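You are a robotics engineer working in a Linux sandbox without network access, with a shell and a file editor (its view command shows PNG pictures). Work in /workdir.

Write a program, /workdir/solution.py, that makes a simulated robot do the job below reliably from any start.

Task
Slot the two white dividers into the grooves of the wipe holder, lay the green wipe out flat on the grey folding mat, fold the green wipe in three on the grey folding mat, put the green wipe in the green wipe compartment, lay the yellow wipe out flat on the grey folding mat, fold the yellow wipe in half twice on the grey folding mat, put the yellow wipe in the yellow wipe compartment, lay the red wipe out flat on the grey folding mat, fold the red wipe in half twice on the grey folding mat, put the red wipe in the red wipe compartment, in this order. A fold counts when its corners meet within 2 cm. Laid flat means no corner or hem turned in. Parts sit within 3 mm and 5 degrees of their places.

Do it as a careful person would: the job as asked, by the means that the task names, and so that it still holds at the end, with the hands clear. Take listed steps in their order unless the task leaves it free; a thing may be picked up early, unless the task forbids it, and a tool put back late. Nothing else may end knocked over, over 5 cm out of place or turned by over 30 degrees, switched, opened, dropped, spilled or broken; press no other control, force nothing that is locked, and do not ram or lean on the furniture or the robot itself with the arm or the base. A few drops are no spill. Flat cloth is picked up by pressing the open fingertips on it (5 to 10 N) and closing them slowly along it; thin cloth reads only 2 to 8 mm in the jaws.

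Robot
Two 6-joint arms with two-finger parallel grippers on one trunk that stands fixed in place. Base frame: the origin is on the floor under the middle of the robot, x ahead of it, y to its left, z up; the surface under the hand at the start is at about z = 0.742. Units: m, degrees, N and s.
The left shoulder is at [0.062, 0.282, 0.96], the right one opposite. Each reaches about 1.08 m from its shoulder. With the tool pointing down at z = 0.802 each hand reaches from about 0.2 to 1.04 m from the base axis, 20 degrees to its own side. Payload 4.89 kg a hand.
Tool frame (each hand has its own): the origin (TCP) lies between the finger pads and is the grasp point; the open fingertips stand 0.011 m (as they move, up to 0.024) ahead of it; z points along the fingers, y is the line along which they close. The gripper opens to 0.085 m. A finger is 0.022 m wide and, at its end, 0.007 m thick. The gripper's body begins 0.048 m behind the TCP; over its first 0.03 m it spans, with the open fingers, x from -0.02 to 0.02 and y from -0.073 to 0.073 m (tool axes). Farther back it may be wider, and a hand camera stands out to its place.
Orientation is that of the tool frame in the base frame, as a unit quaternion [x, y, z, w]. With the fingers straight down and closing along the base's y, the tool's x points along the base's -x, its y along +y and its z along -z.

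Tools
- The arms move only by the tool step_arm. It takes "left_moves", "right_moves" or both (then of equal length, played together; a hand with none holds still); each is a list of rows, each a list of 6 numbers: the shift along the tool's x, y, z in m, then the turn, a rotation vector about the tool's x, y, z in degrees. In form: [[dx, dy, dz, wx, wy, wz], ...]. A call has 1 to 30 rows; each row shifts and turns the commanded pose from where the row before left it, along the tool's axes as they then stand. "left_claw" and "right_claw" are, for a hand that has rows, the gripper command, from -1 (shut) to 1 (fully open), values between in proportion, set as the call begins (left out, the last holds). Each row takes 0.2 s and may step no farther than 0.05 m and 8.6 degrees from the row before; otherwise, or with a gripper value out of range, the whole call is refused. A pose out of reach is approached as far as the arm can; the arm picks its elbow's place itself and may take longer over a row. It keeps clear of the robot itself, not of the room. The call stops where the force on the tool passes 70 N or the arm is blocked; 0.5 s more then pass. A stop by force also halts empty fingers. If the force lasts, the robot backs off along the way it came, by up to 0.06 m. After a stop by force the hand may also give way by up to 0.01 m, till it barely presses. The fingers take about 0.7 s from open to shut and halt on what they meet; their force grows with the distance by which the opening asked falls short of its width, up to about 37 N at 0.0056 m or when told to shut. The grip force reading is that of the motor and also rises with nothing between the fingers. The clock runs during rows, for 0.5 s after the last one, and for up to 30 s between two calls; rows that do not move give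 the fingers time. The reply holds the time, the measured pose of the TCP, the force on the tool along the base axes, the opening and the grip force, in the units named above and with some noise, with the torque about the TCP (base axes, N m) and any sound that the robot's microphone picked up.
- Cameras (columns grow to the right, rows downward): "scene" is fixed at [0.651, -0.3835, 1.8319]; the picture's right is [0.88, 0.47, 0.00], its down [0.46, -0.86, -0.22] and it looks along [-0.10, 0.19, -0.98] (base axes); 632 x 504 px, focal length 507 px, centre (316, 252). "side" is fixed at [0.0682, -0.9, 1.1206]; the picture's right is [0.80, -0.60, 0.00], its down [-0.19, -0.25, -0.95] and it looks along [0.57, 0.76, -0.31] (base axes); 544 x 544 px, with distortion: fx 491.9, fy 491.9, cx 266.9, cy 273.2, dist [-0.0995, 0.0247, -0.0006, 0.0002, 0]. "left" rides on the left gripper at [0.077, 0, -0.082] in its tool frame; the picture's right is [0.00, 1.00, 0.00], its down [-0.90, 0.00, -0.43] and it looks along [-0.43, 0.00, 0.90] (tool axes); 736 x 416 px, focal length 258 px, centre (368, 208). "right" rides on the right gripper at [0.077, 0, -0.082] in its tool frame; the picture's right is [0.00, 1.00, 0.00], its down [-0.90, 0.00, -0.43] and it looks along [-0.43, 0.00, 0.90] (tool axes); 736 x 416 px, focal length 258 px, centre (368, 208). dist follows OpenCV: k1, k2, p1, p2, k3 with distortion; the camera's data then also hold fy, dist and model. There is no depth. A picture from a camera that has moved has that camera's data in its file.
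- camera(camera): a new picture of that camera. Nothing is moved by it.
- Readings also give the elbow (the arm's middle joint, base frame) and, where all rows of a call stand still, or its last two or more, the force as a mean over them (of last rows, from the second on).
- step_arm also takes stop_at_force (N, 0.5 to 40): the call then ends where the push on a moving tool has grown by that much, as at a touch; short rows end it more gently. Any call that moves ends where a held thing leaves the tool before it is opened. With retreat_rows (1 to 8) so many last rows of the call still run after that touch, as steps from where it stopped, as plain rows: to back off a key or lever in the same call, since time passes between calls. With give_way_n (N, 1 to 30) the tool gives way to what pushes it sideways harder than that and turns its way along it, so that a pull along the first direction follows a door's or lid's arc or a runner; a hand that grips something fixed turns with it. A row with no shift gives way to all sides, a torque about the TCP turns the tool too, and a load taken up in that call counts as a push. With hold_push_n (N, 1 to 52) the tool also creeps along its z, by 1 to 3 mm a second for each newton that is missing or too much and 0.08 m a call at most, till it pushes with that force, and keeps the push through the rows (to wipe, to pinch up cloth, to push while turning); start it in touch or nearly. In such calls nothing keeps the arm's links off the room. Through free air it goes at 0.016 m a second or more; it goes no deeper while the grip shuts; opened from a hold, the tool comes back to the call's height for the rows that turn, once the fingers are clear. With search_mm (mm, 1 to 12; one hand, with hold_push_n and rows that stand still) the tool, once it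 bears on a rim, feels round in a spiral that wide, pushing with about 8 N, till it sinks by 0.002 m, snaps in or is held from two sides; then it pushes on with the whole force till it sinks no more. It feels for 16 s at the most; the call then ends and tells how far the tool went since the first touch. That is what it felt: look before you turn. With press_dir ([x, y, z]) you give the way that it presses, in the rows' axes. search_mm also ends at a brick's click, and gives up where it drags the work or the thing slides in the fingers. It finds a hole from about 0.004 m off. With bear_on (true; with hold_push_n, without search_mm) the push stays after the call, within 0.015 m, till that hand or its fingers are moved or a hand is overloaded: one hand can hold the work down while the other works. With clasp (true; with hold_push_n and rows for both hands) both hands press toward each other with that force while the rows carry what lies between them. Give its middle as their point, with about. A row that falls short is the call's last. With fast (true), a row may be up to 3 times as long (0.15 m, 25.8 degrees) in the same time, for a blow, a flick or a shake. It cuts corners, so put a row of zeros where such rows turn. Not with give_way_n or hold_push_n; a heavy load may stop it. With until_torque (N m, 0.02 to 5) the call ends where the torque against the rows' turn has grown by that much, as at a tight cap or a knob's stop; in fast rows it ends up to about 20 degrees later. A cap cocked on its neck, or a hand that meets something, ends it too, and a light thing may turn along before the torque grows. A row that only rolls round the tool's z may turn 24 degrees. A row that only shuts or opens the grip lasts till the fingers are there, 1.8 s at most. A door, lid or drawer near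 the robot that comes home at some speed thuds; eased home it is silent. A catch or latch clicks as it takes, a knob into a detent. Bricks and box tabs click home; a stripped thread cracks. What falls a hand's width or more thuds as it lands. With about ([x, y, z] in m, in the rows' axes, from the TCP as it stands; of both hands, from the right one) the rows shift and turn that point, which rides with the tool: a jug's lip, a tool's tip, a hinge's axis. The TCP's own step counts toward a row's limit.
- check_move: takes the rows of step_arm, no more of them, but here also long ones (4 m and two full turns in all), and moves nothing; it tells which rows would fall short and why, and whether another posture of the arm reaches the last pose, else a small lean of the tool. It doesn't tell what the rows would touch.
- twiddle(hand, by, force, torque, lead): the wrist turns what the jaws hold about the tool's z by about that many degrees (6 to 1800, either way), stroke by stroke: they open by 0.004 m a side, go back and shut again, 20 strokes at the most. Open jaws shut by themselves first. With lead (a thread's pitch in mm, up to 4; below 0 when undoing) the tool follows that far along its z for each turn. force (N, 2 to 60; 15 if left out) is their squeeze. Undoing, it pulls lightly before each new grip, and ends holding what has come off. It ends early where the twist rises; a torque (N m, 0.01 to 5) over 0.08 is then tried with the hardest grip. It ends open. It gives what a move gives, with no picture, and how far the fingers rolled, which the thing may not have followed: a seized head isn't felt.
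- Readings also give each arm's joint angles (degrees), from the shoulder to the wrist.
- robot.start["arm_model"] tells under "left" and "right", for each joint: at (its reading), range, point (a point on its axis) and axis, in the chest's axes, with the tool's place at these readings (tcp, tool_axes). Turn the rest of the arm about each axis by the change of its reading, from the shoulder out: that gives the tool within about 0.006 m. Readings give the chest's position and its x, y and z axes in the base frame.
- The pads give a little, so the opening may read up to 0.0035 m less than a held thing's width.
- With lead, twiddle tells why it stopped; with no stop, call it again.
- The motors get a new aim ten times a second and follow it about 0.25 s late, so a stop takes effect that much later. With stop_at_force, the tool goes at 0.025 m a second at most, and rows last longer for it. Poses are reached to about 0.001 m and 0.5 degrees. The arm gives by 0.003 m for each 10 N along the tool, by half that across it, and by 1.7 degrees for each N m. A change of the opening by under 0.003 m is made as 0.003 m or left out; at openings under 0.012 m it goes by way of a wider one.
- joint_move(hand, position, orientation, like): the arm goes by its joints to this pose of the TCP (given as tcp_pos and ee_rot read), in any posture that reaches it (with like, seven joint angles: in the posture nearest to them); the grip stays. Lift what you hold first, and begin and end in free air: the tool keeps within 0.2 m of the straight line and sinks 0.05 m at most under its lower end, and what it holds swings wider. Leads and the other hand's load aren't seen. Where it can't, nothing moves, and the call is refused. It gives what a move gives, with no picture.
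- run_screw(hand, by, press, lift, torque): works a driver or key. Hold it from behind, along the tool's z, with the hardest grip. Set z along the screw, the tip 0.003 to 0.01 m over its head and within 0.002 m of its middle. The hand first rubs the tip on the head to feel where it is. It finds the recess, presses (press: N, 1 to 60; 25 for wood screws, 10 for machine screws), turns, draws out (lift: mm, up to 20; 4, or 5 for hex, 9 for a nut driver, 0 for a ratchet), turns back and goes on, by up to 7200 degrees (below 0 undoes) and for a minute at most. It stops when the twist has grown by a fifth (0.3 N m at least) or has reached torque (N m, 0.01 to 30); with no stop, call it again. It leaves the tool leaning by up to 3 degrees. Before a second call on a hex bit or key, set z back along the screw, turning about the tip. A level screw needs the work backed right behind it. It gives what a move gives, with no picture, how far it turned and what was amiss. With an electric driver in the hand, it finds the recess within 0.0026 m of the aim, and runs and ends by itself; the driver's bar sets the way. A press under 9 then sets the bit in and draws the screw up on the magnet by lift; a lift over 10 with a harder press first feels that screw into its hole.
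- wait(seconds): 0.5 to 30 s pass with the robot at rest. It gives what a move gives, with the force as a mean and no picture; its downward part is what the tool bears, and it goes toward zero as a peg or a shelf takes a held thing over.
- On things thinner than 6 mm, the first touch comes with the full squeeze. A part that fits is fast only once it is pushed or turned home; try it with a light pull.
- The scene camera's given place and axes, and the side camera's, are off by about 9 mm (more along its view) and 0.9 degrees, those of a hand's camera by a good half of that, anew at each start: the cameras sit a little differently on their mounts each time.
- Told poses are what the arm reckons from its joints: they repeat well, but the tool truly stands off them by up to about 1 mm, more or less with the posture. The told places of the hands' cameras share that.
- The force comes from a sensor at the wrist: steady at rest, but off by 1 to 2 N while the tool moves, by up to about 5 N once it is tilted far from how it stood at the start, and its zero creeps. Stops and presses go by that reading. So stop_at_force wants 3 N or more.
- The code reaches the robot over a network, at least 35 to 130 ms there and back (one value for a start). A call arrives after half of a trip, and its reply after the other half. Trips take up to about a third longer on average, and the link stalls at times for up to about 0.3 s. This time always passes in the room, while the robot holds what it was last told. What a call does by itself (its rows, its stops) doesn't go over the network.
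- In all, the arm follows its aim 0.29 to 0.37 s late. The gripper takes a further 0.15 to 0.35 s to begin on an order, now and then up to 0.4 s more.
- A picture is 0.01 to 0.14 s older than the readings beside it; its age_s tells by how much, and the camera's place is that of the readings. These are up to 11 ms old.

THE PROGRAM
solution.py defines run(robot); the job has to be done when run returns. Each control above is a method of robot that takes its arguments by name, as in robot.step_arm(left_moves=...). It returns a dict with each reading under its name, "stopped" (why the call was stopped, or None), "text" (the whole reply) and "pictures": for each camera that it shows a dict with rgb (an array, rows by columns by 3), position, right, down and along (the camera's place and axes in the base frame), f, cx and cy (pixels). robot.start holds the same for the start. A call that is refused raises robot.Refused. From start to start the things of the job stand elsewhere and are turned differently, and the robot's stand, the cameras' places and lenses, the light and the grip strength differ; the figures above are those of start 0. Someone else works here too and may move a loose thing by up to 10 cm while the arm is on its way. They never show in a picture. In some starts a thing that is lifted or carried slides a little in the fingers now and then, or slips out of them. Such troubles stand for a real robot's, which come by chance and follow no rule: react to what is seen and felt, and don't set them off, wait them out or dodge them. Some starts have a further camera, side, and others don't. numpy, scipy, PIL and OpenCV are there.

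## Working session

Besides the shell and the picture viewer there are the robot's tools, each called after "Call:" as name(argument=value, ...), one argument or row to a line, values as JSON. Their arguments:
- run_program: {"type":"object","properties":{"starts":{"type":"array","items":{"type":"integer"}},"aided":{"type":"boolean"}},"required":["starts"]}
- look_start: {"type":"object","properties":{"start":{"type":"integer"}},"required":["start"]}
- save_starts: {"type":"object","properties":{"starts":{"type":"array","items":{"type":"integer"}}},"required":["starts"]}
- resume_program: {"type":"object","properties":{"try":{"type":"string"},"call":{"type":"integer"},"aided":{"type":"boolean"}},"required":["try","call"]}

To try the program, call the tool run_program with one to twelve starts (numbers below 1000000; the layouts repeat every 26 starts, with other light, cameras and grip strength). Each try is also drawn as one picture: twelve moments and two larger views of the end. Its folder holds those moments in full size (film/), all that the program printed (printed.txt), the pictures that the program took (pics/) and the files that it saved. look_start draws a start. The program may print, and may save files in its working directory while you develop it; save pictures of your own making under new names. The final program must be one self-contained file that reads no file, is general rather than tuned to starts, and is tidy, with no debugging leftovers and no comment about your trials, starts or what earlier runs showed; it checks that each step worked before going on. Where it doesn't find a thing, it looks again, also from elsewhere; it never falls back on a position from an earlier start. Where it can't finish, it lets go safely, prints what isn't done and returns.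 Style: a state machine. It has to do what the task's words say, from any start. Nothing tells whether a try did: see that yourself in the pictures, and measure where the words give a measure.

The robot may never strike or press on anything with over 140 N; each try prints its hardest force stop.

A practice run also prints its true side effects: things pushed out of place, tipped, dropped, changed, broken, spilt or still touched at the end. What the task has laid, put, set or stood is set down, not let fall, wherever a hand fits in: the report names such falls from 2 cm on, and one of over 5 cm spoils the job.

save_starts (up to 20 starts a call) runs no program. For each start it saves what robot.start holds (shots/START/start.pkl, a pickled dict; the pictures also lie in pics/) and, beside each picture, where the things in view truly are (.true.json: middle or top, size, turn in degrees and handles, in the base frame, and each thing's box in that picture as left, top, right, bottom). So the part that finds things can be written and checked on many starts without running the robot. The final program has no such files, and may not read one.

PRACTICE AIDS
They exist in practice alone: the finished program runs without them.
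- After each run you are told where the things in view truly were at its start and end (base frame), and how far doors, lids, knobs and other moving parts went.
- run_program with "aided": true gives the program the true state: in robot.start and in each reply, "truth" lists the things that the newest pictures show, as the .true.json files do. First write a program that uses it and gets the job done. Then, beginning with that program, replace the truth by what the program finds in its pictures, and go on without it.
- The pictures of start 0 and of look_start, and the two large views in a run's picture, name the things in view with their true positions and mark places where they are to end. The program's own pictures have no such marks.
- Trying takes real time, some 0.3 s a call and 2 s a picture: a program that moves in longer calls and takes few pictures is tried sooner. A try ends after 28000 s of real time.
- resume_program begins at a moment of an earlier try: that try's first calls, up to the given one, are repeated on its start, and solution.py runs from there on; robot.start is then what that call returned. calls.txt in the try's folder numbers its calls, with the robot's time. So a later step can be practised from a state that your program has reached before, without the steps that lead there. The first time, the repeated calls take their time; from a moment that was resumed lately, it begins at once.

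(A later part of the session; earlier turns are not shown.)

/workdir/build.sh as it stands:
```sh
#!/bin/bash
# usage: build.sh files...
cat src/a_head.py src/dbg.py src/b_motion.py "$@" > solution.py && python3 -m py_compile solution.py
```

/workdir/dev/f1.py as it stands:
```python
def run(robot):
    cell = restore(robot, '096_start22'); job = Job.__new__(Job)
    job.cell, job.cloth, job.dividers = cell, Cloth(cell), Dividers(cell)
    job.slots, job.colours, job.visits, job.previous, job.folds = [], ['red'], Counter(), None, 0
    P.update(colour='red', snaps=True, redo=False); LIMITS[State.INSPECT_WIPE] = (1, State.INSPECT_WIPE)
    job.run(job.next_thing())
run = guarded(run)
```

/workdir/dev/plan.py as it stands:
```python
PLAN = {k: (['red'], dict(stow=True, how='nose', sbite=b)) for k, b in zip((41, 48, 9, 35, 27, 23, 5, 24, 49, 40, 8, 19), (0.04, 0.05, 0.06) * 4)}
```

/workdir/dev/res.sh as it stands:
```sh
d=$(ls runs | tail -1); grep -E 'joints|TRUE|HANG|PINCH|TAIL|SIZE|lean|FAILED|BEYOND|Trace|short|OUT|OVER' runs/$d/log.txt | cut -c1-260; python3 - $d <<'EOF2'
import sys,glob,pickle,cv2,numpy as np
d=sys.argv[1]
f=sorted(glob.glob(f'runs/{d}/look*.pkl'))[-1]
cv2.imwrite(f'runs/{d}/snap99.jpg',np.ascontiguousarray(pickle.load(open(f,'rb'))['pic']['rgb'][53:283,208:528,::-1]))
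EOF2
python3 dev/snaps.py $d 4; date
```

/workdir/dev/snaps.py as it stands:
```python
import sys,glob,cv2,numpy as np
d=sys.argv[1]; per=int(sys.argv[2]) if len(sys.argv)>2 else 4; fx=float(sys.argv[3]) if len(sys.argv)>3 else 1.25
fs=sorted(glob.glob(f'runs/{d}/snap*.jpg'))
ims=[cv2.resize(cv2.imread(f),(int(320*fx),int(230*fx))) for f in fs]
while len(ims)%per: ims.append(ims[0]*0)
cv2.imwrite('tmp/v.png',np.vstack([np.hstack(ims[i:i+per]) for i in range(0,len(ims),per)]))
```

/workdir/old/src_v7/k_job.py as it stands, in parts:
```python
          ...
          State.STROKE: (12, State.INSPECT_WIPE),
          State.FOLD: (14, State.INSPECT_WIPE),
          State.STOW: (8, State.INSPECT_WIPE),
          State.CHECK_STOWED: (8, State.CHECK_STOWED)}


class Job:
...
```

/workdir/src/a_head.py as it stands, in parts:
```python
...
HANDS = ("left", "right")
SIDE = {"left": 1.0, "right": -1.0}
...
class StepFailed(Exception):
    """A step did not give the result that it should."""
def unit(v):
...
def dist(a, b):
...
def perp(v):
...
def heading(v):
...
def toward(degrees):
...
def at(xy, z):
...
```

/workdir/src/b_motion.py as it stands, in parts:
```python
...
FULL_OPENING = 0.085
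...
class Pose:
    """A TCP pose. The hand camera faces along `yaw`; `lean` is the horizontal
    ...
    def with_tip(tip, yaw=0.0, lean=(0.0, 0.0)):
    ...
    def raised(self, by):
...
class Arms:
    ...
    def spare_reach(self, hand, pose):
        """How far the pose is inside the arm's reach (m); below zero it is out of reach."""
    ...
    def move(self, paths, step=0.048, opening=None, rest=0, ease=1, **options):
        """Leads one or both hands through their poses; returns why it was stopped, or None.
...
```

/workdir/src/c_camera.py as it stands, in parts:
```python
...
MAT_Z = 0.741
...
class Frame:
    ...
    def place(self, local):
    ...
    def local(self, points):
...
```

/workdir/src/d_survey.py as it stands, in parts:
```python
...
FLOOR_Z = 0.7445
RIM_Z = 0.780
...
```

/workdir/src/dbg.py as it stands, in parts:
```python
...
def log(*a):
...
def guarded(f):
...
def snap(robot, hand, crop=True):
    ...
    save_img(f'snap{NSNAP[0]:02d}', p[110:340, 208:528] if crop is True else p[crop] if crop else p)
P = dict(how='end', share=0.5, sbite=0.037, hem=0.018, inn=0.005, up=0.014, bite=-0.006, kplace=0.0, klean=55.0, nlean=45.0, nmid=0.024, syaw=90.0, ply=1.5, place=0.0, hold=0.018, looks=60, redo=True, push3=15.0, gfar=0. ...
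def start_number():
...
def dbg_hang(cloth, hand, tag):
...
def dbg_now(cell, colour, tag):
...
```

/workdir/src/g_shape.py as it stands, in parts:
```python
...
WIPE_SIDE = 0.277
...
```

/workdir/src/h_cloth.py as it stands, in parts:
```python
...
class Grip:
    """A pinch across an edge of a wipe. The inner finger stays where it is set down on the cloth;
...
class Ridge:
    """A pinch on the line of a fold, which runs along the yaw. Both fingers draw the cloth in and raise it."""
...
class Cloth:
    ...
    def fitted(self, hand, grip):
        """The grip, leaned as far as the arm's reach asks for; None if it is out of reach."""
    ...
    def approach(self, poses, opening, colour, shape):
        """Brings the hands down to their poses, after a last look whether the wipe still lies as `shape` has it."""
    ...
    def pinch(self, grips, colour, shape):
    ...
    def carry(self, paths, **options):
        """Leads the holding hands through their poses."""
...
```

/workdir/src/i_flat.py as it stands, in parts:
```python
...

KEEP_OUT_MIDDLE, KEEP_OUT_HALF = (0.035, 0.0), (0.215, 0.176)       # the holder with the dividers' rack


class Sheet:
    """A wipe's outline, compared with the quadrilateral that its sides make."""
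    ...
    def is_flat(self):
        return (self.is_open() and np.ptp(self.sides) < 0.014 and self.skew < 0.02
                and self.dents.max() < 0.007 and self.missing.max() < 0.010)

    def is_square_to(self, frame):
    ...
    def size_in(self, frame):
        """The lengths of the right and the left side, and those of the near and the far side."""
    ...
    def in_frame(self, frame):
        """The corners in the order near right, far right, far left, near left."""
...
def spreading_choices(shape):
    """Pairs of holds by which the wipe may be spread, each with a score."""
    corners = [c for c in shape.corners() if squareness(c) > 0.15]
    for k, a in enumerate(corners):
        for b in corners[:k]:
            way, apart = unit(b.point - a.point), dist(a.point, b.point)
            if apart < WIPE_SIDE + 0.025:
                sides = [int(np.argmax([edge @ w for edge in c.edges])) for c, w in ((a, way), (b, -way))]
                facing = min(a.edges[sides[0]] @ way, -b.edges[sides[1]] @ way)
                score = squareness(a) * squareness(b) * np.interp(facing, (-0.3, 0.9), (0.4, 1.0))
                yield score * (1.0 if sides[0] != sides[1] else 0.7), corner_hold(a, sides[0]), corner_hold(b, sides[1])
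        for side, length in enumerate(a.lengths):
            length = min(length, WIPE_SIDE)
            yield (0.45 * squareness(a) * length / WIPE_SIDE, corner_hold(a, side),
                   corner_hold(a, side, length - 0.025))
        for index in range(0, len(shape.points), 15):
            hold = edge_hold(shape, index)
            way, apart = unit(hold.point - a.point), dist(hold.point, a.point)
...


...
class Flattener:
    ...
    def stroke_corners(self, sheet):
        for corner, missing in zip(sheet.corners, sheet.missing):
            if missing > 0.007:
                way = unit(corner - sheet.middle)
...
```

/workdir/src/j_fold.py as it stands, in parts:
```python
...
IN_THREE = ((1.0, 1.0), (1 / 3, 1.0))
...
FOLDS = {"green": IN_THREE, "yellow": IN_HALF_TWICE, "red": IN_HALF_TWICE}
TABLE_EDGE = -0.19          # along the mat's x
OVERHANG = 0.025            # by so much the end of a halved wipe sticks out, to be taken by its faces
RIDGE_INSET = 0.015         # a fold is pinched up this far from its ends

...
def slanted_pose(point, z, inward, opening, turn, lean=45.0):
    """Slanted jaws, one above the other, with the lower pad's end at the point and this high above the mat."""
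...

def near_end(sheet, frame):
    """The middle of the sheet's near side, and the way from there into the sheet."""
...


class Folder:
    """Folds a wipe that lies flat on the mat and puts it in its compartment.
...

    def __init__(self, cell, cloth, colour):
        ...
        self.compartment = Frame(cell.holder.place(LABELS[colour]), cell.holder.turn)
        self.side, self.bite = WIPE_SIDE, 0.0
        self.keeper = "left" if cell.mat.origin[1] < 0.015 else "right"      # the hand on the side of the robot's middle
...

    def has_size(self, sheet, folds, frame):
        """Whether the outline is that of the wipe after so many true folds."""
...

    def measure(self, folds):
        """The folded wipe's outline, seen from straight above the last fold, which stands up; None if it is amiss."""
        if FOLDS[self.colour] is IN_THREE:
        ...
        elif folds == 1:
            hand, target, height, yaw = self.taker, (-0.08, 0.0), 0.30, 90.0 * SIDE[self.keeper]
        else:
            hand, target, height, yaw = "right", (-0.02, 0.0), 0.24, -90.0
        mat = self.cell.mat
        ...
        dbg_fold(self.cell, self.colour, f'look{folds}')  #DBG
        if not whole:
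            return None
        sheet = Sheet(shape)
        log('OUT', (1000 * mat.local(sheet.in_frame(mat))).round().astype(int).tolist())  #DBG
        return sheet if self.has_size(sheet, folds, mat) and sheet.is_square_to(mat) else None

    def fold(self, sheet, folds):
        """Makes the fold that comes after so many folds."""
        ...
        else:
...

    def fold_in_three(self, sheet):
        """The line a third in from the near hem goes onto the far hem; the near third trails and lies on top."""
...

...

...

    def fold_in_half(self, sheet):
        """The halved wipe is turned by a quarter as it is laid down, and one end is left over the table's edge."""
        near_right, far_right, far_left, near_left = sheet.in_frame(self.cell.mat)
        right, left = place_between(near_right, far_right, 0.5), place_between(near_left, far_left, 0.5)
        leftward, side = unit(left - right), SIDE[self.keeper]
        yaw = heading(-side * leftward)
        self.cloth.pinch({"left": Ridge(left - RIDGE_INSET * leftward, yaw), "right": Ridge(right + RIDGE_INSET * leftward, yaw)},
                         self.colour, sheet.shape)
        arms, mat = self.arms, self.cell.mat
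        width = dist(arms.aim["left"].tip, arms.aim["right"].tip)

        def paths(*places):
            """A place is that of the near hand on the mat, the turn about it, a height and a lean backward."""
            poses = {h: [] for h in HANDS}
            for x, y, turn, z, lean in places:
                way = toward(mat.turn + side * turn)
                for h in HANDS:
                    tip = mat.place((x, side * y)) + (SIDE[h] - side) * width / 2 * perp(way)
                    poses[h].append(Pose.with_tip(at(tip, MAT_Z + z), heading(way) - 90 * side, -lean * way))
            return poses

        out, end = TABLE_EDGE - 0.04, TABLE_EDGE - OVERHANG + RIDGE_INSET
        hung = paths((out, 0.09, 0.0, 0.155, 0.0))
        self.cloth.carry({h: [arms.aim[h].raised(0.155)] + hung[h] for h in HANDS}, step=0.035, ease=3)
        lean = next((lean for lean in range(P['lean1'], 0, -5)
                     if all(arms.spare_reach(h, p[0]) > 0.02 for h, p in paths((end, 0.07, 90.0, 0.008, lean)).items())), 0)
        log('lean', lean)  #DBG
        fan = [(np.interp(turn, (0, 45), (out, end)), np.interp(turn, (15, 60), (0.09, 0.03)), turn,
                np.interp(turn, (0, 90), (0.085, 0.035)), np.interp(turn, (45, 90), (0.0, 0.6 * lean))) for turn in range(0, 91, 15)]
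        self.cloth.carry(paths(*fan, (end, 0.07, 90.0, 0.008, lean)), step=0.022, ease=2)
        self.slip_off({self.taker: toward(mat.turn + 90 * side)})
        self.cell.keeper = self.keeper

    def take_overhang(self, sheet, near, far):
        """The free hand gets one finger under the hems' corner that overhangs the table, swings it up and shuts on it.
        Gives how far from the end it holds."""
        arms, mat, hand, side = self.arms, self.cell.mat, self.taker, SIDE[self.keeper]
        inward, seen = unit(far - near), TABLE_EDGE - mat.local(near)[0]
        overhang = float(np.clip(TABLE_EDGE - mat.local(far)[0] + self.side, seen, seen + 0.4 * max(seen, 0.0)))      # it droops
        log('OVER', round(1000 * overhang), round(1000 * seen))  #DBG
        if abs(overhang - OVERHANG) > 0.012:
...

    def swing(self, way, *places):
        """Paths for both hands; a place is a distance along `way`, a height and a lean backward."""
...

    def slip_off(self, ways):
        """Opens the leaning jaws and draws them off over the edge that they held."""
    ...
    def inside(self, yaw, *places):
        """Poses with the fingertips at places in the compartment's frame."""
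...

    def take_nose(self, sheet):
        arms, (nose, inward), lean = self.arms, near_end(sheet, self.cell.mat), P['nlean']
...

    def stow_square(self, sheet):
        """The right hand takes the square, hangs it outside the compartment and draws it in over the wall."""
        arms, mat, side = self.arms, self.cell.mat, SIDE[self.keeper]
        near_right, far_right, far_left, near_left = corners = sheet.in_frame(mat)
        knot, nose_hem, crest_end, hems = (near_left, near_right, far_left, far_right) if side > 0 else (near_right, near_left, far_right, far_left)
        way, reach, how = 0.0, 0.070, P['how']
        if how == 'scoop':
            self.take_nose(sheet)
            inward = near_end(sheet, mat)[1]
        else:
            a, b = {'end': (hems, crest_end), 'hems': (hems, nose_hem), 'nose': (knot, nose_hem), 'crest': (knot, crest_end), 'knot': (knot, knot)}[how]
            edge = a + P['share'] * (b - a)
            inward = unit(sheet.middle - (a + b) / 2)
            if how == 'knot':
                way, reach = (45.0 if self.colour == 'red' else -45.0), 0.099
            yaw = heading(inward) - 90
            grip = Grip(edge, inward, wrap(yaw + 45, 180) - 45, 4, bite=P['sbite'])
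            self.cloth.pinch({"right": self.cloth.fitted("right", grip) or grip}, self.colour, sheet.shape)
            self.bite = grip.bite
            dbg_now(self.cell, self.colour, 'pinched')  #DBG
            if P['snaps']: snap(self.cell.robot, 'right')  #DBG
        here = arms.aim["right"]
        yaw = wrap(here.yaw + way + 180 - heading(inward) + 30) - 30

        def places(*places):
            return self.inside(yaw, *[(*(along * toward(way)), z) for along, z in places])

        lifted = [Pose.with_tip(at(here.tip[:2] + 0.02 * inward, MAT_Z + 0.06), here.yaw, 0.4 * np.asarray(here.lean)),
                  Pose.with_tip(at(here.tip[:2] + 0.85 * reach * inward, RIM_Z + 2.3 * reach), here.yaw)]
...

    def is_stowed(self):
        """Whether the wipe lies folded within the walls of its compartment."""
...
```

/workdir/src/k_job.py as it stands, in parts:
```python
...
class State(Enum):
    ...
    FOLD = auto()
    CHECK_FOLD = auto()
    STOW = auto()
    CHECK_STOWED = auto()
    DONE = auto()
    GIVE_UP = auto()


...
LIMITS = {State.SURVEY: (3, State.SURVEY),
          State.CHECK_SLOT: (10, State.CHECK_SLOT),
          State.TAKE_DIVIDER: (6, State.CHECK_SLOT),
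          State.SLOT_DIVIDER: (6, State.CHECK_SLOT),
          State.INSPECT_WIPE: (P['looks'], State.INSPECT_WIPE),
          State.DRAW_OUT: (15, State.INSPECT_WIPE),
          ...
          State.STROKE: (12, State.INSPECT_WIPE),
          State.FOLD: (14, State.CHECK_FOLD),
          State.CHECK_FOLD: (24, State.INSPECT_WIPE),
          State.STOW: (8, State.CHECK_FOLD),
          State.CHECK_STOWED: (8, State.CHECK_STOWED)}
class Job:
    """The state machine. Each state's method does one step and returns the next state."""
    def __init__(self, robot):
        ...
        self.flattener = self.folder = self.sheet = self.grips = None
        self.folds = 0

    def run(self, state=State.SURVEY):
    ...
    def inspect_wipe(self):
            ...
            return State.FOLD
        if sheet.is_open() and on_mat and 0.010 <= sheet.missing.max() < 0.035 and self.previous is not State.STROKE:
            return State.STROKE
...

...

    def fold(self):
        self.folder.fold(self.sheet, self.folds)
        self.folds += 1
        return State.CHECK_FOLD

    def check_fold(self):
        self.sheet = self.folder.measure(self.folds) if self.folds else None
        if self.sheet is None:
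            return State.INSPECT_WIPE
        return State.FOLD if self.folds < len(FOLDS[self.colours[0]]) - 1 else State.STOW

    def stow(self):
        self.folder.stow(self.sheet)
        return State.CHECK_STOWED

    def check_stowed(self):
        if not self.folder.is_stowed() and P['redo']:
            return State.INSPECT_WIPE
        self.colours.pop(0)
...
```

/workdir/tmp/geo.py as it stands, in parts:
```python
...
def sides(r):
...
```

```bash
cd /workdir && cat > tmp/edit.py <<'EOF'
import re
p='src/j_fold.py'; s=open(p).read()
def between(s,a,b): i=s.index(a); return s[i:s.index(b,i)]
s=s.replace(between(s,'def near_end(','class Folder'),'')
s=s.replace(between(s,'        self.side, self.bite = WIPE_SIDE','    def has_size'),'''        self.side = self.length = WIPE_SIDE
        self.misses = 0         # of the overhanging corner

''')
s=s.replace('''self.taker, (-0.08, 0.0), 0.30, 90.0 * SIDE[self.keeper]''','''"right", (-0.08, self.crest - 0.07), 0.30, 90.0''')
s=s.replace('''"right", (-0.02, 0.0), 0.24, -90.0''','''"right", (-0.02, self.crest - 0.07), 0.24, -90.0''')
s=s.replace('''        self.misses = 0  ''','''        self.crest = float(np.clip(0.065 - cell.mat.origin[1], 0.03, 0.12))     # the mat's y of the first fold in half
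        self.misses = 0  ''')
s=s.replace(between(s,'    def fold(self, sheet, folds)','    def fold_in_three'),'''    def fold(self, sheet):
        """Makes the first fold of a flat wipe."""
        self.side, self.length, self.misses = sheet.sides.mean(), sheet.size_in(self.cell.mat)[0].mean(), 0
        if FOLDS[self.colour] is IN_THREE:
            self.fold_in_three(sheet)
        else:
            self.fold_in_half(sheet)

''')
s=s.replace(between(s,'    def fold_in_half(self','    def swing('),'''    def fold_in_half(self, sheet):
        """The halved wipe is drawn leftward onto the mat, with its near end over the table's edge.
        The left hand keeps hold of that end."""
        arms, mat = self.arms, self.cell.mat
        near_right, far_right, far_left, near_left = sheet.in_frame(mat)
        near, far = (near_right + near_left) / 2, (far_right + far_left) / 2
        ahead, leftward = unit(far - near), toward(mat.turn + 90)
        self.cloth.pinch({"left": Ridge(near + RIDGE_INSET * ahead, heading(ahead)),
                          "right": Ridge(far - RIDGE_INSET * ahead, heading(ahead))}, self.colour, sheet.shape)
        end = TABLE_EDGE - P['over'] + RIDGE_INSET
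        along = {"left": end, "right": end + dist(arms.aim["left"].tip, arms.aim["right"].tip)}

        def paths(*places):
            """A place is a distance short of the goal, a height and a lean backward."""
            return {h: [Pose.with_tip(at(mat.place((along[h], self.crest - short)), MAT_Z + z), mat.turn, -lean * leftward)
                        for short, z, lean in places] for h in HANDS}

        lean = next((lean for lean in range(P['lean1'], 0, -5)
                     if all(arms.spare_reach(h, p[0]) > 0.02 for h, p in paths((0.0, 0.008, lean)).items())), 0)
        log('lean', lean)  #DBG
        hung = paths((0.17, 0.145, 0.0))
        self.cloth.carry({h: [arms.aim[h].raised(0.145)] + hung[h] for h in HANDS}, step=0.035, ease=3)
        dbg_hang(self.cloth, 'left', 'hung')  #DBG
        self.cloth.carry(paths((0.14, P['graze'], 0.0), (0.11, P['graze'] - 0.008, 0.1 * lean), (0.05, 0.055, 0.6 * lean), (0.0, 0.008, lean)),
                         step=0.018, ease=2)
        self.slip_off({"right": leftward})
        self.cell.keeper = "left"

    def take_corner(self, sheet):
        """The right hand gets one finger under the hems' corner that overhangs the table, swings it up and shuts on it.
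        Tells whether it holds both layers; if not, it has let go again."""
        arms, mat = self.arms, self.cell.mat
        near, far = sheet.in_frame(mat)[:2]
        inward = unit(far - near)
        on_table = (mat.local(far)[0] - TABLE_EDGE) / (inward @ toward(mat.turn))
        overhang = self.length - on_table
        log('OVER', round(1000 * overhang), round(1000 * (TABLE_EDGE - mat.local(near)[0])), round(1000 * self.length), round(1000 * self.side))  #DBG
        if abs(overhang - OVERHANG) > 0.015:
            raise StepFailed("the wipe does not overhang the table as it should")
        brink = far - on_table * inward + P['hem'] * perp(inward)

        def pose(out, z, opening=FULL_OPENING):
            return slanted_pose(brink - out * inward, z, inward, opening, 90)

        self.cloth.approach({"right": pose(overhang + 0.008, -0.012)}, FULL_OPENING, self.colour, sheet.shape)
        arms.move({"right": pose(0.005, -0.044)}, step=0.014, rest=1)
        swing = [pose(max(out * overhang, 0.005), max(z * overhang, -0.044)) for out, z in ((0.1, -1.35), (0.38, -0.6), (0.25, 0.08))]
        top = (0.25 * overhang - P['inn'], P['up'])
        arms.move({"right": swing + [pose(*top)]}, step=0.009)
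        if P['snaps']: snap(self.cell.robot, 'right')  #DBG
        for opening in (0.05, 0.024):
            arms.move({"right": pose(*top, opening)}, opening=opening, rest=2)
        if P['snaps']: snap(self.cell.robot, 'right')  #DBG
        arms.grip(["right"], 0.0, rest=1)
        if P['snaps']: snap(self.cell.robot, 'right')  #DBG
        log('PINCH', 'face', arms.opening('right'), arms.opening('left'))  #DBG
        dbg_now(self.cell, self.colour, 'pinched')  #DBG
        self.inset = overhang + P['bite']
        if arms.opening("right") > TWO_LAYERS:
            return True
        self.misses += 1
        arms.move({"right": pose(*top, 0.04)}, opening=0.04, rest=2)
        arms.move({"right": [pose(overhang + 0.008, 0.0, 0.04), pose(overhang + 0.02, 0.06, 0.04)]}, step=0.012)
        if self.misses > 2:
            raise StepFailed("the fingers did not catch the corner")
        return False

    def fold_in_half_again(self, sheet):
        """Both hands turn the near end over onto the far one: the left holds it by the first fold, the right by the hems."""
        arms = self.arms
        near_right, far_right, far_left, near_left = sheet.in_frame(self.cell.mat)
        way = unit(far_left + far_right - near_left - near_right)
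        starts = {h: arms.aim[h].tip[:2] for h in HANDS}
        goals = {h: starts[h] + ((far - starts[h]) @ way - inset) * way
                 for h, far, inset in (("left", far_left, RIDGE_INSET + P['kplace']), ("right", far_right, self.inset))}

        def tip(hand, share, z):
            return at(starts[hand] + share * (goals[hand] - starts[hand]), MAT_Z + z)

        def hems(share, z, lean):
            return Pose.with_tip(tip("right", share, z), heading(way) + 90, lean * way)

        def fold(share, z, roll, back, lean):
            return Pose.with_tip(tip("left", share, z), heading(way) + roll, -back * way - lean * perp(way))

        lean = next((lean for lean in range(45, 0, -5) if arms.spare_reach("right", hems(1.1, 0.02, -lean)) > 0.02), 0)
        roll = next((roll for roll in range(180, 120, -2) if arms.spare_reach("left", fold(1.0, 0.011, roll, 0.0, P['klean'])) > 0.015), 120)
        log('lean', lean, 'roll', roll)  #DBG
        arc = ((0.15, 0.055), (0.33, 0.095), (0.5, 0.105), (0.71, 0.085), (0.89, 0.04), (1.0, 0.011))
        leans = (30.0, 10.0, 0.0, -0.25 * lean, -0.67 * lean, -lean)
        turns = ((28.0, 20.0, 42.0), (58.0, 18.0, 56.0), (88.0, 8.0, 64.0), (115.0, 0.0, 64.0), (0.9 * roll, 0.0, 60.0), (roll, 0.0, P['klean']))
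        self.cloth.carry({"right": [hems(*place, lean) for place, lean in zip(arc, leans)],
                          "left": [fold(*place, *turn) for place, turn in zip(arc, turns)]}, step=0.018, ease=2)
        dbg_now(self.cell, self.colour, 'placed')  #DBG
        if P['snaps']: snap(self.cell.robot, 'right', None); snap(self.cell.robot, 'left', None)  #DBG
        self.cell.keeper = None
        self.slip_off({"right": way, "left": perp(way)})

''')
s=s.replace(between(s,'    def take_nose(','    def is_stowed'),'''    def stow_square(self, sheet):
        """The right hand takes the square by its last fold, hangs it outside the compartment and draws it in over the wall."""
        arms, bite = self.arms, P['sbite']
        near_right, far_right, far_left, near_left = sheet.in_frame(self.cell.mat)
        nose = (near_right + near_left) / 2
        inward = unit(sheet.middle - nose)
        grip = Grip(nose, inward, heading(inward) + 90, 4, bite=bite)
        self.cloth.pinch({"right": self.cloth.fitted("right", grip) or grip}, self.colour, sheet.shape)
        dbg_now(self.cell, self.colour, 'pinched')  #DBG
        if P['snaps']: snap(self.cell.robot, 'right')  #DBG
        here, yaw = arms.aim["right"], 270.0

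        def places(*places):
            return self.inside(yaw, *[(x, 0.0, z) for x, z in places])

        lifted = [Pose.with_tip(at(here.tip[:2] + 0.02 * inward, MAT_Z + 0.06), here.yaw, 0.4 * np.asarray(here.lean)),
                  Pose.with_tip(at(here.tip[:2] + 0.06 * inward, RIM_Z + 0.16), here.yaw)]
        self.cloth.carry({"right": lifted + places((-0.13, RIM_Z + 0.16))}, step=0.035, ease=3)
        dbg_hang(self.cloth, 'right', 'high %.4f' % self.arms.opening('right'))  #DBG
        if P['snaps']: snap(self.cell.robot, 'right', None)  #DBG
        self.cloth.carry({"right": places((-0.13, RIM_Z + 0.09), (-0.06, RIM_Z + 0.08), (0.047 - bite, RIM_Z + 0.035),
                                          (0.07 - bite, FLOOR_Z + 0.008))}, step=0.022, ease=2)
        if P['snaps']: snap(self.cell.robot, 'right')  #DBG
        dbg_now(self.cell, self.colour, 'laid')  #DBG
        arms.grip(["right"], 0.03)
        arms.move({"right": places((0.072 - bite, FLOOR_Z + 0.016), (0.056, FLOOR_Z + 0.024), (0.056, FLOOR_Z + 0.08))}, step=0.014)

''')
s=s.replace('RIDGE_INSET = 0.015 ','TWO_LAYERS = 0.00215        # the jaws read more than this with two flat layers between them\nRIDGE_INSET = 0.015 ')
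open(p,'w').write(s)
EOF
python3 - <<'EOF'
import numpy as np
wrap=lambda d,p=360.: (d+p/2)%p-p/2
for inward in (-3,0,3):
    yaw=inward-90; g=wrap(yaw+45,180)-45
    print(g, wrap(g+180-inward+30)-30)
EOF
grep -E 'STATE STOW' -A14 runs/118_start41/log.txt | cut -c1-150 | head -30
```

```text
-93.0 90.0
-90.0 90.0
-87.0 90.0
[  467] STATE STOW ['red'] 182
[  469]   t=183.9 (2.3s, real 1.5) l [0.4807, 0.3151, 1.0506] e1 F[0.3, -0.7, 0.0] o0.0452 r [0.5376, -0.0946, 0.8098] e1 F[1.2, 0.2, -0.4] o0.0452 {'
[  470] look 20 right
[  470] moved? 648 0
[  471]   t=185.3 (1.4s, real 1.5) r [0.5381, -0.0945, 0.768] e1 F[0.8, 0.1, 0.1] o0.0452   ['stops so far: 1, the hardest at 70 N']
[  475]   t=186.7 (1.4s, real 3.3) r [0.5393, -0.0946, 0.7648] e3 F[-1.6, -2.7, 18.0] o0.0473 {'hold_push_n': 15.0}  ['stops so far: 1, the hardest at
[  475] STAGE r o47 F18 T-0.23
[  479]   t=188.3 (1.6s, real 4.1) r [0.5411, -0.0942, 0.7659] e4 F[1.6, -1.5, 15.4] o0.0385 {'hold_push_n': 15.0}  ['stops so far: 1, the hardest at 
[  479] STAGE r o38 F15 T0.13
[  484]   t=190.0 (1.7s, real 5.1) r [0.5443, -0.0939, 0.7666] e4 F[-2.0, -1.4, 15.9] o0.0295 {'hold_push_n': 15.0}  ['stops so far: 1, the hardest at
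[  484] STAGE r o30 F16 T0.18
[  489]   t=191.7 (1.7s, real 5.1) r [0.547, -0.0933, 0.7672] e4 F[-0.6, -1.0, 15.4] o0.0215 {'hold_push_n': 15.0}  ['stops so far: 1, the hardest at 
[  489] STAGE r o22 F15 T0.03
[  495]   t=193.3 (1.6s, real 5.9) r [0.5496, -0.0927, 0.7676] e5 F[-8.0, -3.1, 25.5] o0.0127 {'hold_push_n': 15.0}  ['stops so far: 1, the hardest at
[  495] STAGE r o13 F26 T-0.14
```

```bash
cd /workdir && sed -i 's/heading(inward) + 90, 4, bite=bite/heading(inward) - 90, 4, bite=bite/; s/arms.aim\["right"\], 270.0/arms.aim["right"], 90.0/' tmp/edit.py && python3 tmp/edit.py && python3 - <<'EOF'
p='src/k_job.py'; s=open(p).read()
s=s.replace('''    CHECK_FOLD = auto()
''','''    CHECK_FOLD = auto()
    TAKE_CORNER = auto()
    FOLD_AGAIN = auto()
''')
s=s.replace('''          State.FOLD: (14, State.CHECK_FOLD),
          State.CHECK_FOLD: (24, State.INSPECT_WIPE),
''','''          State.FOLD: (14, State.INSPECT_WIPE),
          State.CHECK_FOLD: (40, State.INSPECT_WIPE),
          State.TAKE_CORNER: (20, State.INSPECT_WIPE),
          State.FOLD_AGAIN: (14, State.INSPECT_WIPE),
''')
i=s.index('    def fold(self):'); j=s.index('    def stow(self):')
s=s[:i]+'''    def fold(self):
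        self.folder.fold(self.sheet)
        self.folds = 1
        return State.CHECK_FOLD

    def check_fold(self):
        self.sheet = self.folder.measure(self.folds)
        return State.TAKE_CORNER if self.cell.keeper else State.STOW

    def take_corner(self):
        return State.FOLD_AGAIN if self.folder.take_corner(self.sheet) else State.CHECK_FOLD

    def fold_again(self):
        self.folder.fold_in_half_again(self.sheet)
        self.folds = 2
        return State.CHECK_FOLD

'''+s[j:]
s=s.replace('''        self.folds = 0
        on_mat''','''        on_mat''')
s=s.replace("0.010 <= sheet.missing.max() < 0.035","MOST_MISSING <= sheet.missing.max() < 0.035")
open(p,'w').write(s)

p='src/j_fold.py'; s=open(p).read()
s=s.replace('''which stands up; None if it is amiss."""''','''which stands up."""''')
s=s.replace('''        if not whole:
            return None
        sheet = Sheet(shape)
''','''        if not whole:
            raise StepFailed("the folded wipe is not in view")
        sheet = Sheet(shape)
''')
s=s.replace('''        return sheet if self.has_size(sheet, folds, mat) and sheet.is_square_to(mat) else None
''','''        if not (self.has_size(sheet, folds, mat) and sheet.is_square_to(mat)):
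            raise StepFailed("the fold is not true")
        return sheet
''')
open(p,'w').write(s)

p='src/i_flat.py'; s=open(p).read()
s=s.replace('self.missing.max() < 0.010)','self.missing.max() < MOST_MISSING)')
s=s.replace("# the holder with the dividers' rack\n","# the holder with the dividers' rack\nMOST_MISSING = 0.0135       # a corner of the outline that is blunter than this is turned in\n")
s=s.replace('''                yield score * (1.0 if sides[0] != sides[1] else 0.7), corner_hold''','''                if apart > WIPE_SIDE - 0.012 and min(a.lengths[sides[0]], b.lengths[sides[1]]) > 0.7 * apart:
                    score *= 2.5        # a whole hem
                yield score * (1.0 if sides[0] != sides[1] else 0.7), corner_hold''')
s=s.replace("if missing > 0.007:","if missing > 0.010:")
open(p,'w').write(s)

p='src/dbg.py'; s=open(p).read()
s=s.replace("P = dict(how='end', share=0.5, sbite=0.037,","P = dict(over=0.025, graze=0.106, sbite=0.055,").replace("bite=-0.006","bite=-0.008")
open(p,'w').write(s)
EOF
cat > dev/one.py <<'EOF'

class OneJob(Job):
    def next_thing(self):
        self.slots = []
        P['colour'] = self.colours[0] if self.colours else None
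        return Job.next_thing(self)
    def inspect_wipe(self):
        if self.visits[State.CHECK_FOLD] >= P.get('tries', 1): return State.DONE
        return Job.inspect_wipe(self)
    def stow(self):
        return Job.stow(self) if P.get('stow') else State.DONE
def run(robot):
    k = start_number()
    P['redo'] = False; LIMITS[State.INSPECT_WIPE] = (8, State.INSPECT_WIPE); LIMITS[State.STOW] = (1, State.CHECK_FOLD); LIMITS[State.FOLD] = (3, State.INSPECT_WIPE)
    job = OneJob(robot)
    job.colours, extra = PLAN[k]
    P.update(extra)
    job.run()
run = guarded(run)
EOF
sed -i "s/P.update(colour='red', snaps=True, redo=False)/P.update(colour='red', snaps=True, redo=False)/" dev/f1.py; cat dev/restore.py; ./build.sh src/[c-k]_*.py dev/restore.py dev/f1.py
```

```text
def restore(robot, run_dir):
    import glob
    k = int(run_dir.split('start')[1]) % 26
    if 'arm_model' not in robot.start:
        s0 = pickle.load(open(f'/workdir/shots/{k}/start.pkl', 'rb'))
        robot.start['arm_model'] = s0['arm_model']
        robot.start.setdefault('chest position', s0['chest position'])
    cell = Cell(robot)
    for f in sorted(glob.glob(f'/workdir/runs/{run_dir}/look*.pkl')):
        d = pickle.load(open(f, 'rb'))
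        if d['mat'] is None: continue
        cell.errors[d['name']], cell.gains[d['name']] = d['error'], d['gains']
        cell.mat, cell.holder = Frame(*d['mat']), Frame(*d['holder'])
    return cell
```

Call:
resume_program(
  try="096_start22",
  call=64,
  aided=true,
)

```text
start 22: the program ran to its end; ended at 195 s after 60 calls; force stops 0; side effects: none; picture: runs/119_start22/film.png
truly, at the start (base frame, m): white divider middle [0.701, -0.365, 0.78], turned -90.0 degrees; white divider middle [0.745, -0.365, 0.78], turned -90.0 degrees; green wipe middle [0.773, 0.044, 0.754], its own corners [[0.785, 0.085, 0.741], [0.719, 0.136, 0.751], [0.746, -0.054, 0.741], [0.843, -0.058, 0.743]], 34% lying open; grey folding mat top [0.488, -0.005, 0.741], turned -90.0 degrees; green wipe compartment top [0.594, -0.373, 0.744], turned -90.0 degrees; yellow wipe middle [0.43, 0.308, 0.756], its own corners [[0.41, 0.272, 0.741], [0.478, 0.209, 0.756], [0.455, 0.411, 0.741], [0.35, 0.363, 0.742]], 28% lying open; yellow wipe compartment top [0.432, -0.287, 0.744], turned -90.0 degrees; red wipe middle [0.723, 0.383, 0.755], its own corners [[0.694, 0.367, 0.741], [0.645, 0.306, 0.748], [0.828, 0.4, 0.741], [0.799, 0.49, 0.742]], 35% lying open; red wipe compartment top [0.432, -0.459, 0.744], turned -90.0 degrees
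truly, at the end (base frame, m): white divider middle [0.701, -0.365, 0.78], turned -90.0 degrees; white divider middle [0.745, -0.365, 0.78], turned -90.0 degrees; green wipe middle [0.773, 0.044, 0.754], its own corners [[0.785, 0.085, 0.741], [0.719, 0.136, 0.751], [0.746, -0.054, 0.741], [0.843, -0.058, 0.743]], 34% lying open; grey folding mat top [0.488, -0.005, 0.741], turned -90.0 degrees; green wipe compartment top [0.594, -0.373, 0.744], turned -90.0 degrees; yellow wipe middle [0.43, 0.308, 0.756], its own corners [[0.41, 0.272, 0.741], [0.478, 0.209, 0.755], [0.455, 0.411, 0.741], [0.35, 0.363, 0.742]], 28% lying open; yellow wipe compartment top [0.432, -0.287, 0.744], turned -90.0 degrees; red wipe middle [0.428, -0.46, 0.75], its own corners [[0.372, -0.395, 0.759], [0.364, -0.399, 0.757], [0.371, -0.386, 0.751], [0.365, -0.393, 0.746]], 24% lying open; red wipe compartment top [0.432, -0.459, 0.744], turned -90.0 degrees
Done.
```

```bash
cd /workdir && bash dev/res.sh | head -40
```

```text
[    3] TRUE look0 r 0.99 -144,148,8 -146,-129,1 125,-126,13 132,147,3 
[   55] PINCH [('l', 'R', 0, 0.0027), ('r', 'R', 0, 0.0027)]
[   55] lean 30
[   68] HANG hung -12,2,-124 -12,-9,-126 255,-23,-125 262,-8,-122
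[  105] TRUE look1 r 0.5 -208,-54,-14 -210,-56,-12 57,-57,17 64,-54,4 max2d 8 3d 15
[  105] OUT [[-211, -57], [64, -58], [64, 82], [-219, 85]]
[  105] SIZE 1 [[-3.0, 4.0], [3.0, 1.0]] miss [ 7.  4.  0. 16.] dent [1. 0. 2. 3.]
[  105] OVER 25 21 280 278
[  140] PINCH face 0.0023 0.0027
[  140] TRUE pinched r 0.48 -193,-48,33 -195,-48,36 57,-56,17 64,-54,4 max2d 7 3d 15
[  140] lean 45 roll 170
[  169] TRUE placed r 0.26 58,-50,23 59,-50,22 62,-58,7 64,-54,1 max2d 9 3d 23
[  184] TRUE look2 r 0.27 66,-51,12 68,-49,10 65,-55,5 64,-54,2 max2d 7 3d 11
[  184] OUT [[-76, -61], [67, -54], [65, 86], [-76, 82]]
[  184] SIZE 2 [[4.0, 2.0], [4.0, 1.0]] miss [2. 2. 1. 2.] dent [0. 1. 1. 1.]
[  243] PINCH [('r', 4, 0, 0.0084)]
[  243] TRUE pinched r 0.22 63,-50,13 67,-49,11 65,-55,5 64,-54,2 max2d 6 3d 12
[  285] HANG high 0.0057 -20,57,-88 -7,60,-98 -8,69,-94 4,63,-102
[  314] TRUE laid r 0.19 -116,-389,16 -125,-394,16 -117,-381,11 -123,-388,6 max2d 15 3d 16
[  328] TRUE STOWED r 0.24 -116,-391,18 -124,-395,16 -117,-382,10 -123,-389,5 max2d 15 3d 16
[  328] BEYOND -8 [-5. -3.]
[  328] SIZE -1 [[-12.0, -7.0], [11.0, -6.0]] miss [ 7. -2. -3.  7.] dent [2. 3. 2. 1.]
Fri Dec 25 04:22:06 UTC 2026
```

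```bash
cd /workdir && cat > dev/plan.py <<'EOF'
PLAN = {k: (['red'], dict(stow=True, sbite=b)) for k, b in zip((41, 35, 27, 23, 5, 24, 49, 40, 9, 15, 1, 14), (0.045, 0.06) * 6)}
EOF
./build.sh src/[c-k]_*.py dev/plan.py dev/one.py
```

```text
(no output)
```

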